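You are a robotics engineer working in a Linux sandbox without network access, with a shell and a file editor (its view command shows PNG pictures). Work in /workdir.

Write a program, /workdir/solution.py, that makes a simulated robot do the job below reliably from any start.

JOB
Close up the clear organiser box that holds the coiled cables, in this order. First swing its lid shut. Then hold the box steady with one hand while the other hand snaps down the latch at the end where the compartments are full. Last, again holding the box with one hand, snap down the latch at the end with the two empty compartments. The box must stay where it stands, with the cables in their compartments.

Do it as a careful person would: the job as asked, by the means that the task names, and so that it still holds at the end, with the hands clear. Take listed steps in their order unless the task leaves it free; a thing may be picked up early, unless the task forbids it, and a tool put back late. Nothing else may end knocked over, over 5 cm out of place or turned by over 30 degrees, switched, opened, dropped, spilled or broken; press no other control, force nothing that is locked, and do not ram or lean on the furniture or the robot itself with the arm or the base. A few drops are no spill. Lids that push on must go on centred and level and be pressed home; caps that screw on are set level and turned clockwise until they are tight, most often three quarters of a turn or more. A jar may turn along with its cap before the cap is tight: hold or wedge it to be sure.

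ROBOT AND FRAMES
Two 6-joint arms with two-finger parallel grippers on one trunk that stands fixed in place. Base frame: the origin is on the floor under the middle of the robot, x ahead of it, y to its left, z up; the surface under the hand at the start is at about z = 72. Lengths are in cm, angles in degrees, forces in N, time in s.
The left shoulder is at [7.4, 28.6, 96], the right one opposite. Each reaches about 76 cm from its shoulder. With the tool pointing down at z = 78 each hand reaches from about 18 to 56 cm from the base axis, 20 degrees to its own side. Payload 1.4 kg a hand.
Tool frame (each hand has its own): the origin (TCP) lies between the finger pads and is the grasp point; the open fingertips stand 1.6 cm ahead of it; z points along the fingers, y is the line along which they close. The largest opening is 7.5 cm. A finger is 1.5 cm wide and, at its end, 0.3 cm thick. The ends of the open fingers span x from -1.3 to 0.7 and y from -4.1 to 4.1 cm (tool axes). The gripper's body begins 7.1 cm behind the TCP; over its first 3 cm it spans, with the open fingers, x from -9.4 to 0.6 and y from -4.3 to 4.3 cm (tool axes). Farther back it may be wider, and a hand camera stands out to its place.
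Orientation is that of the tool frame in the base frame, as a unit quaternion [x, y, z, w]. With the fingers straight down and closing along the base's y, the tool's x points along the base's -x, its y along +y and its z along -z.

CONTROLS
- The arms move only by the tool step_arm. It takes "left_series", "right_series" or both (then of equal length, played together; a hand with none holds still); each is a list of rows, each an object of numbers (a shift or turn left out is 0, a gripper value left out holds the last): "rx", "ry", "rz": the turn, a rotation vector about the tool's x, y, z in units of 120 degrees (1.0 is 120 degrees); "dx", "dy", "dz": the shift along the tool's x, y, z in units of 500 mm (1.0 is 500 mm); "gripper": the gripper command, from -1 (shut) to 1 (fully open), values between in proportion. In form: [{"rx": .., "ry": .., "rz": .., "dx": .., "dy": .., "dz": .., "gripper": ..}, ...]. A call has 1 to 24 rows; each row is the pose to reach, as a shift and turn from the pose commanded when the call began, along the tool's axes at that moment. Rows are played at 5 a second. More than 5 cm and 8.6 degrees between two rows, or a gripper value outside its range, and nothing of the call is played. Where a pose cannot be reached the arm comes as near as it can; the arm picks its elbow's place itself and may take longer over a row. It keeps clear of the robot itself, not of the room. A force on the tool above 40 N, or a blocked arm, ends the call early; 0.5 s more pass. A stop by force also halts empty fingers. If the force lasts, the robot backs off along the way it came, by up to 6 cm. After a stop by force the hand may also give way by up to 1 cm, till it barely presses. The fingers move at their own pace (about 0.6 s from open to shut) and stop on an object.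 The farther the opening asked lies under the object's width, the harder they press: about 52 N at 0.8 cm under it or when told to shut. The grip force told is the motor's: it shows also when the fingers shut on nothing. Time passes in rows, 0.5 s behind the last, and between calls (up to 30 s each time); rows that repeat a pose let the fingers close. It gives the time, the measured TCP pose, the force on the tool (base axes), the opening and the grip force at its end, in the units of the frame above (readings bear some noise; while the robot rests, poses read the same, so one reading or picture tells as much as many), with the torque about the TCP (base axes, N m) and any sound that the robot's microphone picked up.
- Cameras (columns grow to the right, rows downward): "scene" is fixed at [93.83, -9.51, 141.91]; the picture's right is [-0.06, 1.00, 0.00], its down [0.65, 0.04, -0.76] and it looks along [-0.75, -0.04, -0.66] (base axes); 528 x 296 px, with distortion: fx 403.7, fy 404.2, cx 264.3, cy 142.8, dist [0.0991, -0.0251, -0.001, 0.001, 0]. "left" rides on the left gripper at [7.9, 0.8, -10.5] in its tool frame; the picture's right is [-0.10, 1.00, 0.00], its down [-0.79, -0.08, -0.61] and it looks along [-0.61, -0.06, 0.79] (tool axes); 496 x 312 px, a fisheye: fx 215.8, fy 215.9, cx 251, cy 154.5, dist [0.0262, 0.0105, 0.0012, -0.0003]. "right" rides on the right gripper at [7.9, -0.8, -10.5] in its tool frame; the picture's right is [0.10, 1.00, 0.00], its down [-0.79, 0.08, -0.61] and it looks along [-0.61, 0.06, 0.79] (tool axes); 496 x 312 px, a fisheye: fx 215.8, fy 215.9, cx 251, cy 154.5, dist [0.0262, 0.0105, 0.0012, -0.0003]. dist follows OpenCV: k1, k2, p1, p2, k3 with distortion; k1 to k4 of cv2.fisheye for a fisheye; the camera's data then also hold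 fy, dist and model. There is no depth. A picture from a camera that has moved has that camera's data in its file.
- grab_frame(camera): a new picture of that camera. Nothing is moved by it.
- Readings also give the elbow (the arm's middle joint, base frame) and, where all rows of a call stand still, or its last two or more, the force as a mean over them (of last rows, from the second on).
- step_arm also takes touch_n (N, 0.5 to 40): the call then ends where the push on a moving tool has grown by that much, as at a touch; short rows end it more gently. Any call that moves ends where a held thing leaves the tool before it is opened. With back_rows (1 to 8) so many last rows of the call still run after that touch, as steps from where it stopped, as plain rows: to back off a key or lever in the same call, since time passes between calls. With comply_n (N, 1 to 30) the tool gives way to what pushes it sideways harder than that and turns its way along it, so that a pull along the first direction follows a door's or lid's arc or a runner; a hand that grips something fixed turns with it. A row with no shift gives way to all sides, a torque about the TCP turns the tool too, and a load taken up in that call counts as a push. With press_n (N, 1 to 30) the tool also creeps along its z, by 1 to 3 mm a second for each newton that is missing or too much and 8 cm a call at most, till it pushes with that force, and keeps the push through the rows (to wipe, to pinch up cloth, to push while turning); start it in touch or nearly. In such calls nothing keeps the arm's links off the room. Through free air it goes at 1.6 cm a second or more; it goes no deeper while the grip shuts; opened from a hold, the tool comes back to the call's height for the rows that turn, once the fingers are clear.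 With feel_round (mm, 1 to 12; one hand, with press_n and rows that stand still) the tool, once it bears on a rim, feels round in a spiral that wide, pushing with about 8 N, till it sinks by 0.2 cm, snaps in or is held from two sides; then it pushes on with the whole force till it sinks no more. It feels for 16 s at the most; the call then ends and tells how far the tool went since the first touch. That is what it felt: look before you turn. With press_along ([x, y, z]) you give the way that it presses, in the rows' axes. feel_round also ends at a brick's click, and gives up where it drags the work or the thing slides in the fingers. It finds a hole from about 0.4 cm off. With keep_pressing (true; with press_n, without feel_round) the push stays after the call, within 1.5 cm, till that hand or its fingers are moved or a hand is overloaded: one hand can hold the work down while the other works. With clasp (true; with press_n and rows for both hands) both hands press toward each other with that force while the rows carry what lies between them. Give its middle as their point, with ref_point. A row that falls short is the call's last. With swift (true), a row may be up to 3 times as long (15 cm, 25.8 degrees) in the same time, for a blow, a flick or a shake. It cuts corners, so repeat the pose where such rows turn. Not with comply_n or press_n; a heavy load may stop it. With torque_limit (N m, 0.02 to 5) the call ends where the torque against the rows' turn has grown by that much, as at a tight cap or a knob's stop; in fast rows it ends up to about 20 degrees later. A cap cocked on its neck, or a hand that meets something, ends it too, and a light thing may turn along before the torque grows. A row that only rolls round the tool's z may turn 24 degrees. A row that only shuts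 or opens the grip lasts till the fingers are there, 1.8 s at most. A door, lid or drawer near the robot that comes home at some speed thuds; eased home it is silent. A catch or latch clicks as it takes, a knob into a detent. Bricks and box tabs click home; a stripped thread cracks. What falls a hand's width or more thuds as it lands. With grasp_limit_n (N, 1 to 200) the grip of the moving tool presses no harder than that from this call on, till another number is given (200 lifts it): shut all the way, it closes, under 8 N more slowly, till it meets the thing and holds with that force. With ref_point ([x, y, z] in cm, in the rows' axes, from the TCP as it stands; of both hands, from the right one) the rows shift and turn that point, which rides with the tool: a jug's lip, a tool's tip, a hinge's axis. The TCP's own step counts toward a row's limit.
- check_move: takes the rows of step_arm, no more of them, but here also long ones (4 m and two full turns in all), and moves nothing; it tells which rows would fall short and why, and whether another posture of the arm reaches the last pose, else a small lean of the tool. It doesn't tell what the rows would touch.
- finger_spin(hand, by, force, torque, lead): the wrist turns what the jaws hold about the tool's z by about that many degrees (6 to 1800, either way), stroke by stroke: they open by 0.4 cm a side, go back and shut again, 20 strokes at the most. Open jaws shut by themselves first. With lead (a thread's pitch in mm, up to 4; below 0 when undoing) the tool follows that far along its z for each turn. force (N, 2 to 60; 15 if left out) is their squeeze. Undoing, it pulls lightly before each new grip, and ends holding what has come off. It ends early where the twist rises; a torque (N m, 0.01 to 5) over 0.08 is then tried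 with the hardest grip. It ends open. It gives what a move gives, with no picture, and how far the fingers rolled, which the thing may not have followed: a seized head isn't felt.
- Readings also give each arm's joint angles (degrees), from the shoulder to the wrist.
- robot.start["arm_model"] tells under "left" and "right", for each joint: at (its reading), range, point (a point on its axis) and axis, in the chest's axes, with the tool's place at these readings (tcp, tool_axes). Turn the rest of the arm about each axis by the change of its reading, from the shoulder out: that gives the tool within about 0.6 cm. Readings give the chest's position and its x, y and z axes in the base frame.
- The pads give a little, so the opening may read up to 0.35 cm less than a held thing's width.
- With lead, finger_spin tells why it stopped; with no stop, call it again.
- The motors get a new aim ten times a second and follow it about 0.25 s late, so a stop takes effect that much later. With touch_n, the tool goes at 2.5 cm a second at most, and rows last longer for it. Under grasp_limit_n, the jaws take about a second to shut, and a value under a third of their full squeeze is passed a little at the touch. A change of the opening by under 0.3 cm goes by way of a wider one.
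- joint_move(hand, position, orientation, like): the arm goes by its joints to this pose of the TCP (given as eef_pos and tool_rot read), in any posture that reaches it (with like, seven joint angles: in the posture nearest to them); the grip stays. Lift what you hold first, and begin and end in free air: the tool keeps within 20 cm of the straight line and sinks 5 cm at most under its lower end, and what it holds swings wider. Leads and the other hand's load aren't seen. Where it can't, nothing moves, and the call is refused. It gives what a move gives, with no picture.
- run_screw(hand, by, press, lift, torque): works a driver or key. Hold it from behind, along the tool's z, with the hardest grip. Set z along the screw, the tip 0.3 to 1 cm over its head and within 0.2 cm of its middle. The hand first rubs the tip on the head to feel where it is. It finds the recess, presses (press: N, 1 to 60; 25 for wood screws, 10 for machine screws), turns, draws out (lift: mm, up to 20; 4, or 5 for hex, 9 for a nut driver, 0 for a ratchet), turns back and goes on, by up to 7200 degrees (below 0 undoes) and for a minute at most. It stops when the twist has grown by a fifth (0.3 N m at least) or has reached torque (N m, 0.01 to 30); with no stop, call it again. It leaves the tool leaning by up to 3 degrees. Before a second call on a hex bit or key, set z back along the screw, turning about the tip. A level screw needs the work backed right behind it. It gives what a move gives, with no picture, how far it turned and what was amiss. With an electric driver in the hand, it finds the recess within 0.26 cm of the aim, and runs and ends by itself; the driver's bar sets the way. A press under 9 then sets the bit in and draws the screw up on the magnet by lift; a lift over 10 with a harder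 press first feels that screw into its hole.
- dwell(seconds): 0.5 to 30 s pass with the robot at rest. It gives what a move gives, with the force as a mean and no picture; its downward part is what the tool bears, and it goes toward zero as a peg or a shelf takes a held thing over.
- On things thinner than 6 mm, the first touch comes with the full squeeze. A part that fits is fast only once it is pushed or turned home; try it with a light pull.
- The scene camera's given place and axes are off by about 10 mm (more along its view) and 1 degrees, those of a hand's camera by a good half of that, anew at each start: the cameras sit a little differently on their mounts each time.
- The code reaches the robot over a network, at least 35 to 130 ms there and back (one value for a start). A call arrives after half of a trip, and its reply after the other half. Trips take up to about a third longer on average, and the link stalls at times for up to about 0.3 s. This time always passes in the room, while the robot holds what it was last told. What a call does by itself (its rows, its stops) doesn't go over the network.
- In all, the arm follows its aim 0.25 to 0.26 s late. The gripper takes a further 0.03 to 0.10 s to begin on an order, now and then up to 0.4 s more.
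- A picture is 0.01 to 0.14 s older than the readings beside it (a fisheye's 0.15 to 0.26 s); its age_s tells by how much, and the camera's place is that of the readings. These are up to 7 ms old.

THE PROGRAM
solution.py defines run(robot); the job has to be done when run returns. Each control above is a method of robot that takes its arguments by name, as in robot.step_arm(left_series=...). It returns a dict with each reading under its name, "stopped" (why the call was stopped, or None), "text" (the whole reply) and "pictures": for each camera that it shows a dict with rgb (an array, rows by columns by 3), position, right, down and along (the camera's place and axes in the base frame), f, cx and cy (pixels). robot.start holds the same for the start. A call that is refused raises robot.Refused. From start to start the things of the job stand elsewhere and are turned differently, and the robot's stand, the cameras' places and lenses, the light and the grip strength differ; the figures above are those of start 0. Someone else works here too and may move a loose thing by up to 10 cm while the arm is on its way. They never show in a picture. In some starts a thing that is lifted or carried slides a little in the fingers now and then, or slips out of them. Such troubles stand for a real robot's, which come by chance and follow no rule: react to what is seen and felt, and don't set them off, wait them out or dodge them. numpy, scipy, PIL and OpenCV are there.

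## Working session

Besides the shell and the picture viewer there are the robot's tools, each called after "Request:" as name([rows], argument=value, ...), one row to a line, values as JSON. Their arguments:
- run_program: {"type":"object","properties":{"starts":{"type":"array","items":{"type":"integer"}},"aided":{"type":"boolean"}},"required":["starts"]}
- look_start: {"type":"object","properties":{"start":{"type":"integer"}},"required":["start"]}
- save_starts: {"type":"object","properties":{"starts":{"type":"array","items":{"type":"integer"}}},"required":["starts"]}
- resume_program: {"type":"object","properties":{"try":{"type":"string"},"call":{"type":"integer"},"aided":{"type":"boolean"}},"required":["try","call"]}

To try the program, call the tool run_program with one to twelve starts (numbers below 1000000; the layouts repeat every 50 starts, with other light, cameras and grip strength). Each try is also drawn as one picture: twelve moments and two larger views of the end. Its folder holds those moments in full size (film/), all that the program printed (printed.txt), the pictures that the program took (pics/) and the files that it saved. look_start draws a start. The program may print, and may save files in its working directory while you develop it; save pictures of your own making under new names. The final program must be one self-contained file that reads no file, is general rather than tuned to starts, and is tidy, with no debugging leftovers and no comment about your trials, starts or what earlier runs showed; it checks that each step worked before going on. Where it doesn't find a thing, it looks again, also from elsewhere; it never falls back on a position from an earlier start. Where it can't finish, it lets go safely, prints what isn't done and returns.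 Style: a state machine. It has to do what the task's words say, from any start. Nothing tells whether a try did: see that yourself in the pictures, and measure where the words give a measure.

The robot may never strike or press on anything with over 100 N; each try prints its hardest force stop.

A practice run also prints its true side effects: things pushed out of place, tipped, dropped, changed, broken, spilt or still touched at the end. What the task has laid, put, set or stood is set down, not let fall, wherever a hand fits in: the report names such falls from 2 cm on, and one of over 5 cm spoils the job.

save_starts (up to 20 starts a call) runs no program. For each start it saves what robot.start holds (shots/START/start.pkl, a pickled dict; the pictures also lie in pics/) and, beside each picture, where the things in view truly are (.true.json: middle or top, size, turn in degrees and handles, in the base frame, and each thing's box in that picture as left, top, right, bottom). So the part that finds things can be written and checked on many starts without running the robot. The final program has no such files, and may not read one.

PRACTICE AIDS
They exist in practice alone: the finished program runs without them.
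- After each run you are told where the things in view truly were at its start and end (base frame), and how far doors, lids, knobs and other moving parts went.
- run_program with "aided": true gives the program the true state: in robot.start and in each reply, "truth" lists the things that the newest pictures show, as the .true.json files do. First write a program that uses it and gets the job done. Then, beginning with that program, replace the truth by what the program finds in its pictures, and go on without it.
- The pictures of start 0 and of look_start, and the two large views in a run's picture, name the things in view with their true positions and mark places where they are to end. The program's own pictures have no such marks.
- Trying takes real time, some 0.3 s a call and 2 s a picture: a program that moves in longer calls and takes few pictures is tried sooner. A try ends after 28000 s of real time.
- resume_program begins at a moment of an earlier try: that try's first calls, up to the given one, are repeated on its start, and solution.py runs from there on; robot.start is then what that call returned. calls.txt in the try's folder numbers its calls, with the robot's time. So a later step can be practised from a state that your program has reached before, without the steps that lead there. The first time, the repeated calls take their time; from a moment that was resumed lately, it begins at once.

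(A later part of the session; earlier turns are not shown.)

View /workdir/sheet45a.png

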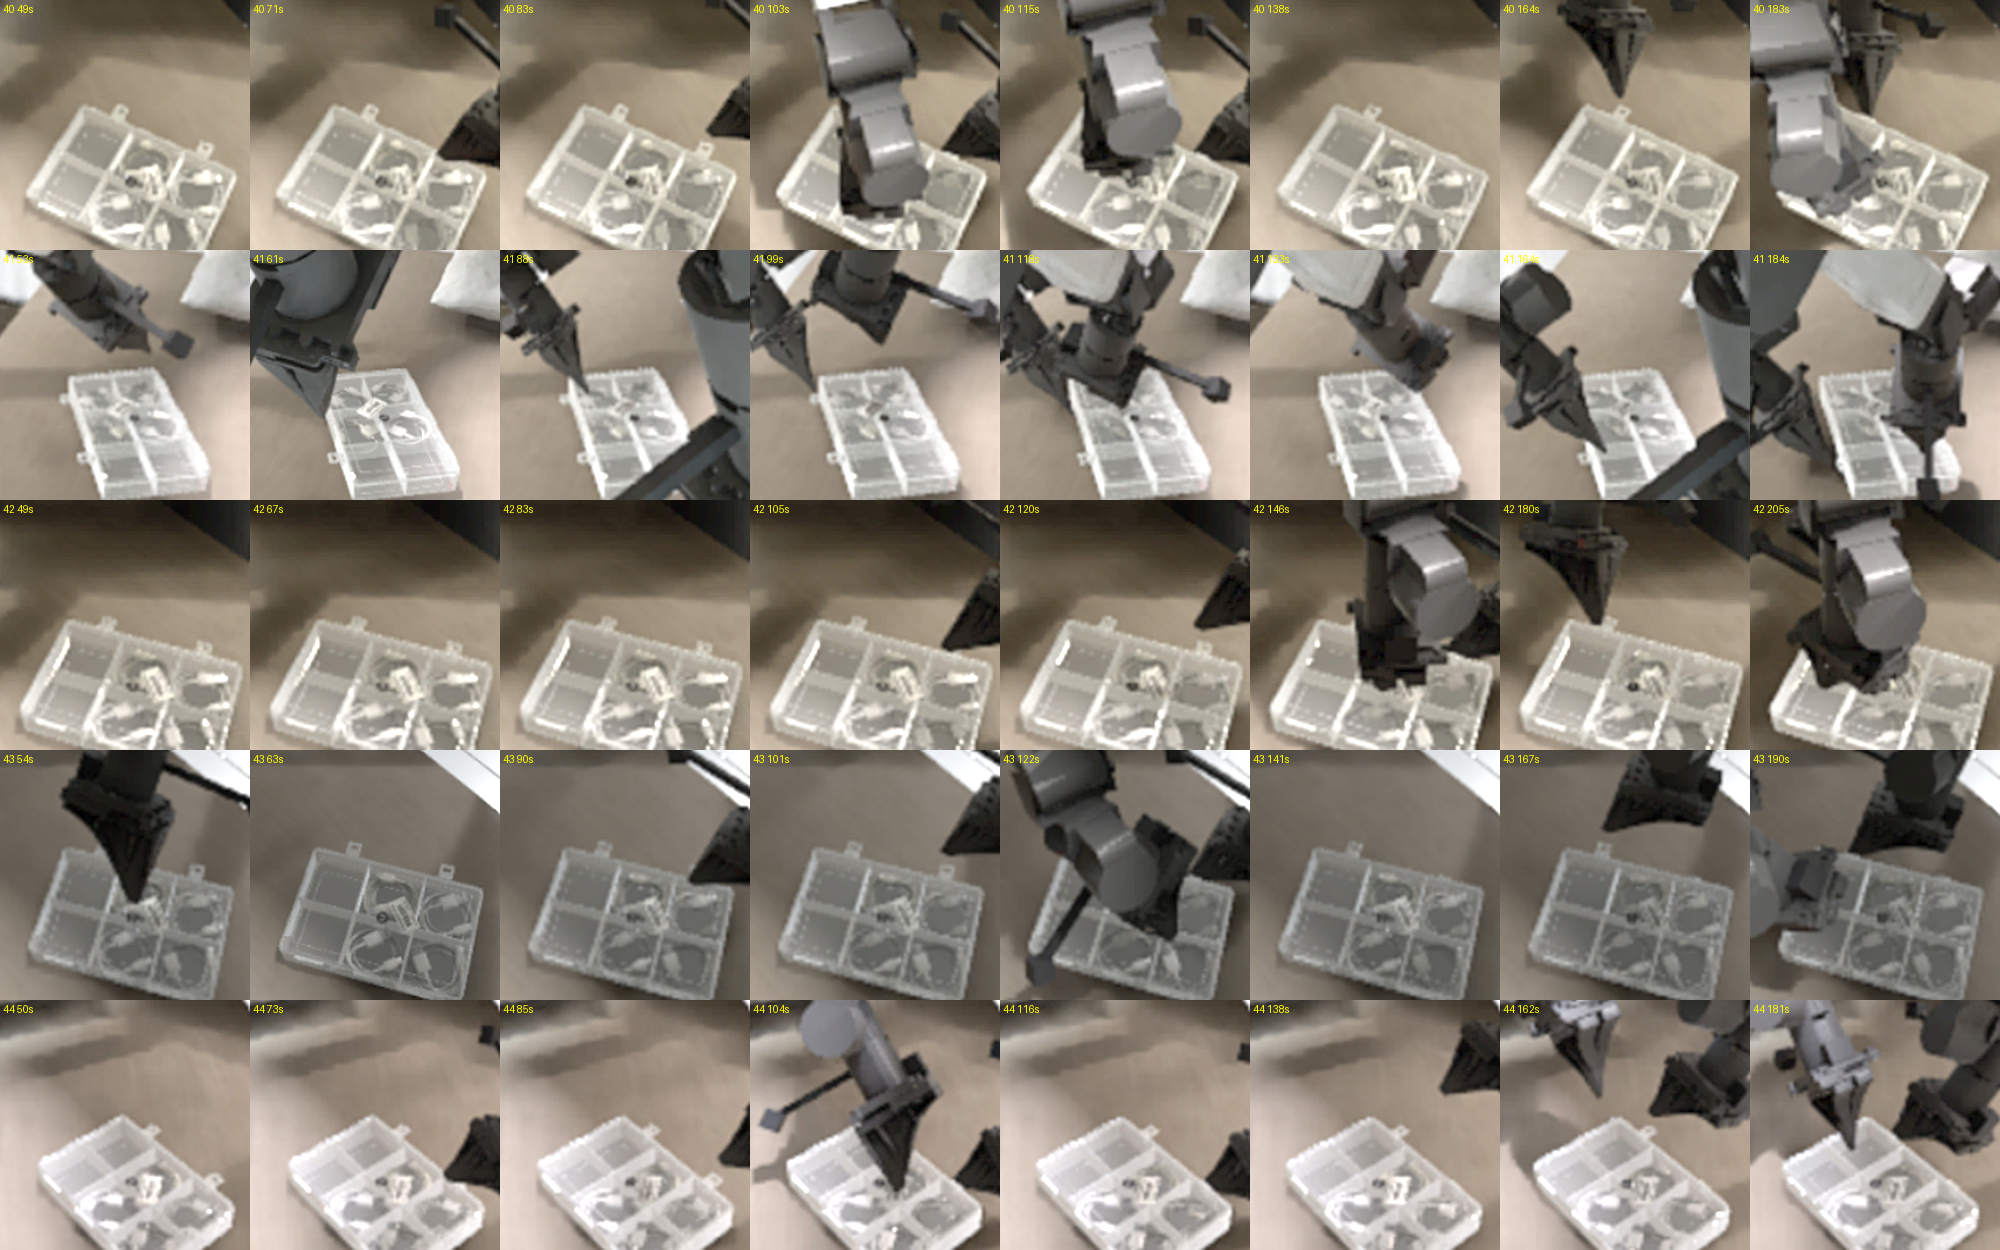

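View /workdir/sheet45b.png

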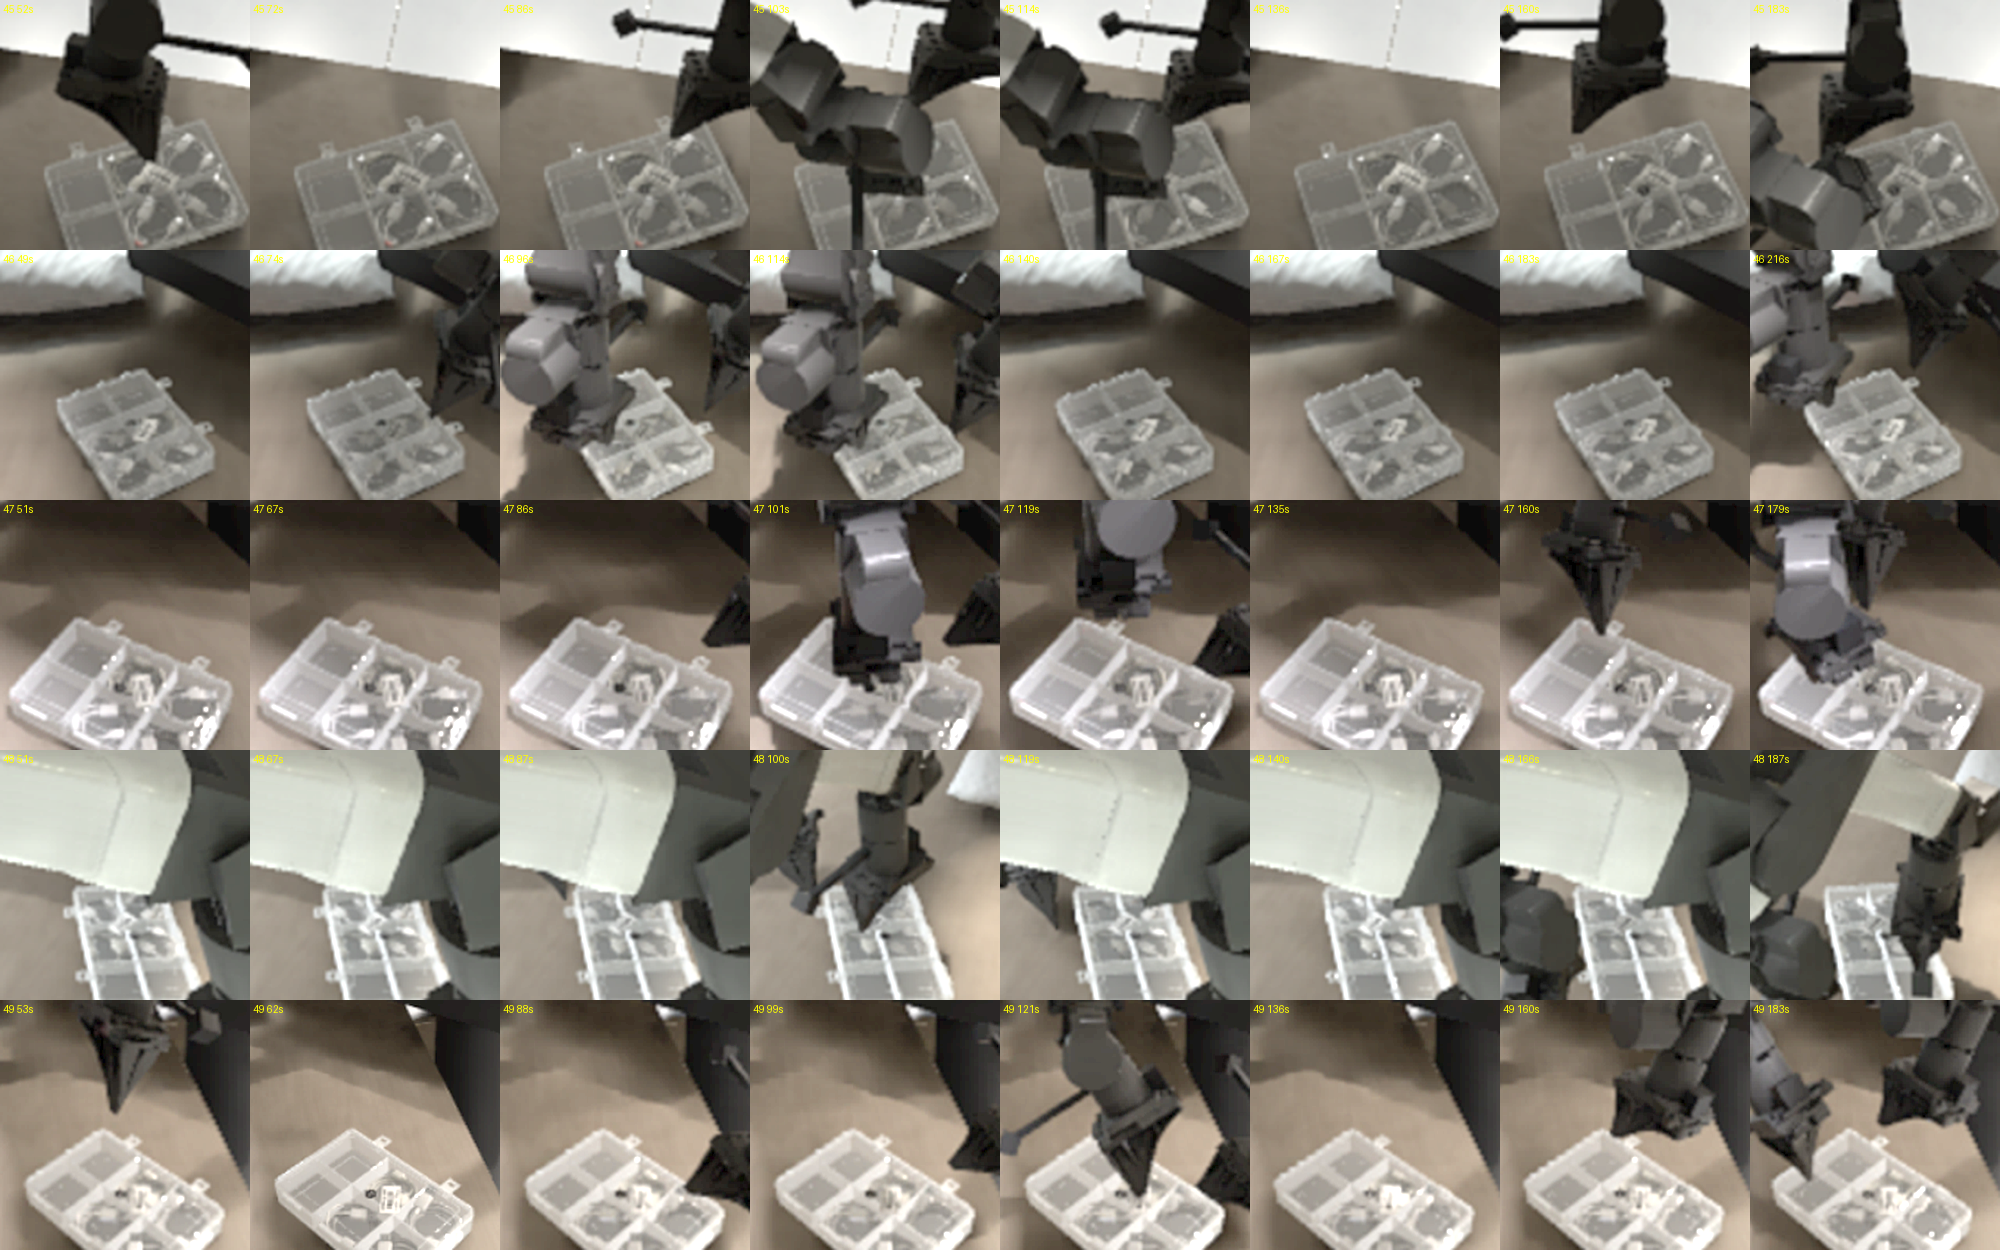

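```bash
cd /workdir && md5sum solution.py && grep -nE "^(import|from) " solution.py; echo "--- file io / truth / debug:"; grep -nE "open\(|imread|imwrite|pickle|json|np\.load|np\.save|truth|debug|DEBUG|TODO|XXX" solution.py; echo "--- mentions of trials:"; grep -niE "\b(start [0-9]+|trial|earlier run|run [0-9]+|layout|aided|practice)\b" solution.py; echo "--- prints:"; grep -n "print(" solution.py; echo "--- head/tail:"; sed -n 1,25p solution.py; tail -60 solution.py
```

```text
a9dd6e5f19ec223c47114cdde0c829fe  solution.py
7:from itertools import product
9:import cv2
10:import numpy as np
11:from scipy.ndimage import maximum_filter, median_filter, minimum_filter
12:from scipy.spatial.distance import cdist
13:from scipy.spatial.transform import Rotation
14:from scipy.special import softmax
15:from scipy.stats import theilslopes
--- file io / truth / debug:
--- mentions of trials:
--- prints:
921:            print(f"Setback: {trouble}")
928:        print("Not done: " + ", ".join(steps[done:]) if steps[done:] else "The box is closed up.")
--- head/tail:
"""Closes the clear organiser box: first its lid, then the latch at the full end, then the other.

The box is found by fitting a model of its edges to the pictures. Each hand finds it anew from
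close by, so that the errors of its own readings drop out. Forces are set and judged by how far
the soft joints give. The steps of the job are the states of Job, at the end of this file.
"""
from itertools import product

import cv2
import numpy as np
from scipy.ndimage import maximum_filter, median_filter, minimum_filter
from scipy.spatial.distance import cdist
from scipy.spatial.transform import Rotation
from scipy.special import softmax
from scipy.stats import theilslopes

SIDES = {"left": 1.0, "right": -1.0}
UP = np.array([0.0, 0.0, 1.0])
BENCH_Z = 72.0
RANDOM = np.random.default_rng(0)

# The box in its own frame (cm): origin on the bench under its middle, x from the latches
# to the hinge, y to the left, z up.
HALF, FOOT, CORNER, DIVIDER = (6.5, 10.15), (6.4, 10.1), 0.7, 3.4
FLOOR, RIM, LID_TOP = 0.05, 2.75, 3.25
        if holder.spot()[2] < LID_TOP - 1.0:
            raise Setback("the holding hand has missed the lid")
        self.hold = holder.spot()
        holder.ease(holder.loaded(holder.tip, -force * UP))
        if holder.exerted()[2] > -0.6 * force:
            raise Setback("the holding hand does not bear on the lid")
        return self.fold_flap

    def fold_flap(self):
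        """Strokes the flap down before the box's wall, farther out if the lid is in the way."""
        snapper = self.snapper
        self.flaps.pop(self.ends[0], None)
        self.awaited_clicks = max(2, self.clicks() + 1)
        for _ in range(4):
            if snapper.reach(self.at_latch(BEFORE_FLAP), 0.6, 0.3) < 0.8:
                return self.snap_flap
            snapper.box = snapper.box @ frame(position=[-0.4, 0.0, 0.0])
            snapper.place(self.at_latch(ABOVE_FLAP), tolerance=0.3)
        raise Setback("the fingertip does not get past the flap")

    def snap_flap(self):
        """Pushes the flap ever harder while the holder braces. It clicks at a notch, then home."""
        snapper, holder = self.snapper, self.holder
        spot = aim = self.at_latch(ON_FLAP)
        down, unbraced = holder.hold_force(holder.joints, self.box), holder.aim
        self.pushes, self.verdicts = self.pushes + 1, [False]
        heard = self.clicks()
        most = SNAP_FORCE if heard >= self.awaited_clicks else PUSH_FORCE
        for force in (0.5, 0.5, *range(1, most + 1)):
            if self.clicks() > max(heard, 1) or snapper.spot()[0] > PUSH_LIMIT:
                break
            brace = min(BRACE * down, 0.7 * force) * self.box[:3, 0]
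            snapper.ease(snapper.loaded(apply(snapper.box, aim), force * push_way(self.box)),
                         holder.loaded(apply(holder.box, self.hold), -down * UP - brace))
            aim = aim + (spot - snapper.spot()) * [0.0, 0.6, 0.6]
        self.verdicts = [self.clicks() >= self.awaited_clicks]
        snapper.ease(snapper.joints, unbraced)
        self.stand_back()
        return self.check_latch

    def check_latch(self):
        """Looks along the latch's wall, until a look agrees with the sound or with another look."""
        sighting = self.look_closely(*plan_check(self.arms, self.box, self.ends[0]), SHUT)
        if sighting is None:
            return self.check_latch
        self.stand_back()
        flush = sighting.bulge(self.ends[0]) < FLUSH_BULGE
        if flush not in self.verdicts:
            self.verdicts.append(flush)
            return self.check_latch
        self.verdicts = []
        if not (flush and self.clicks()):
            raise Setback("the latch has not snapped")
        self.flaps[self.ends.pop(0)] = 0.0
        self.begin_step()
        return self.aim_at_flap if self.ends else None


def run(robot):
    Job(robot).run()
```

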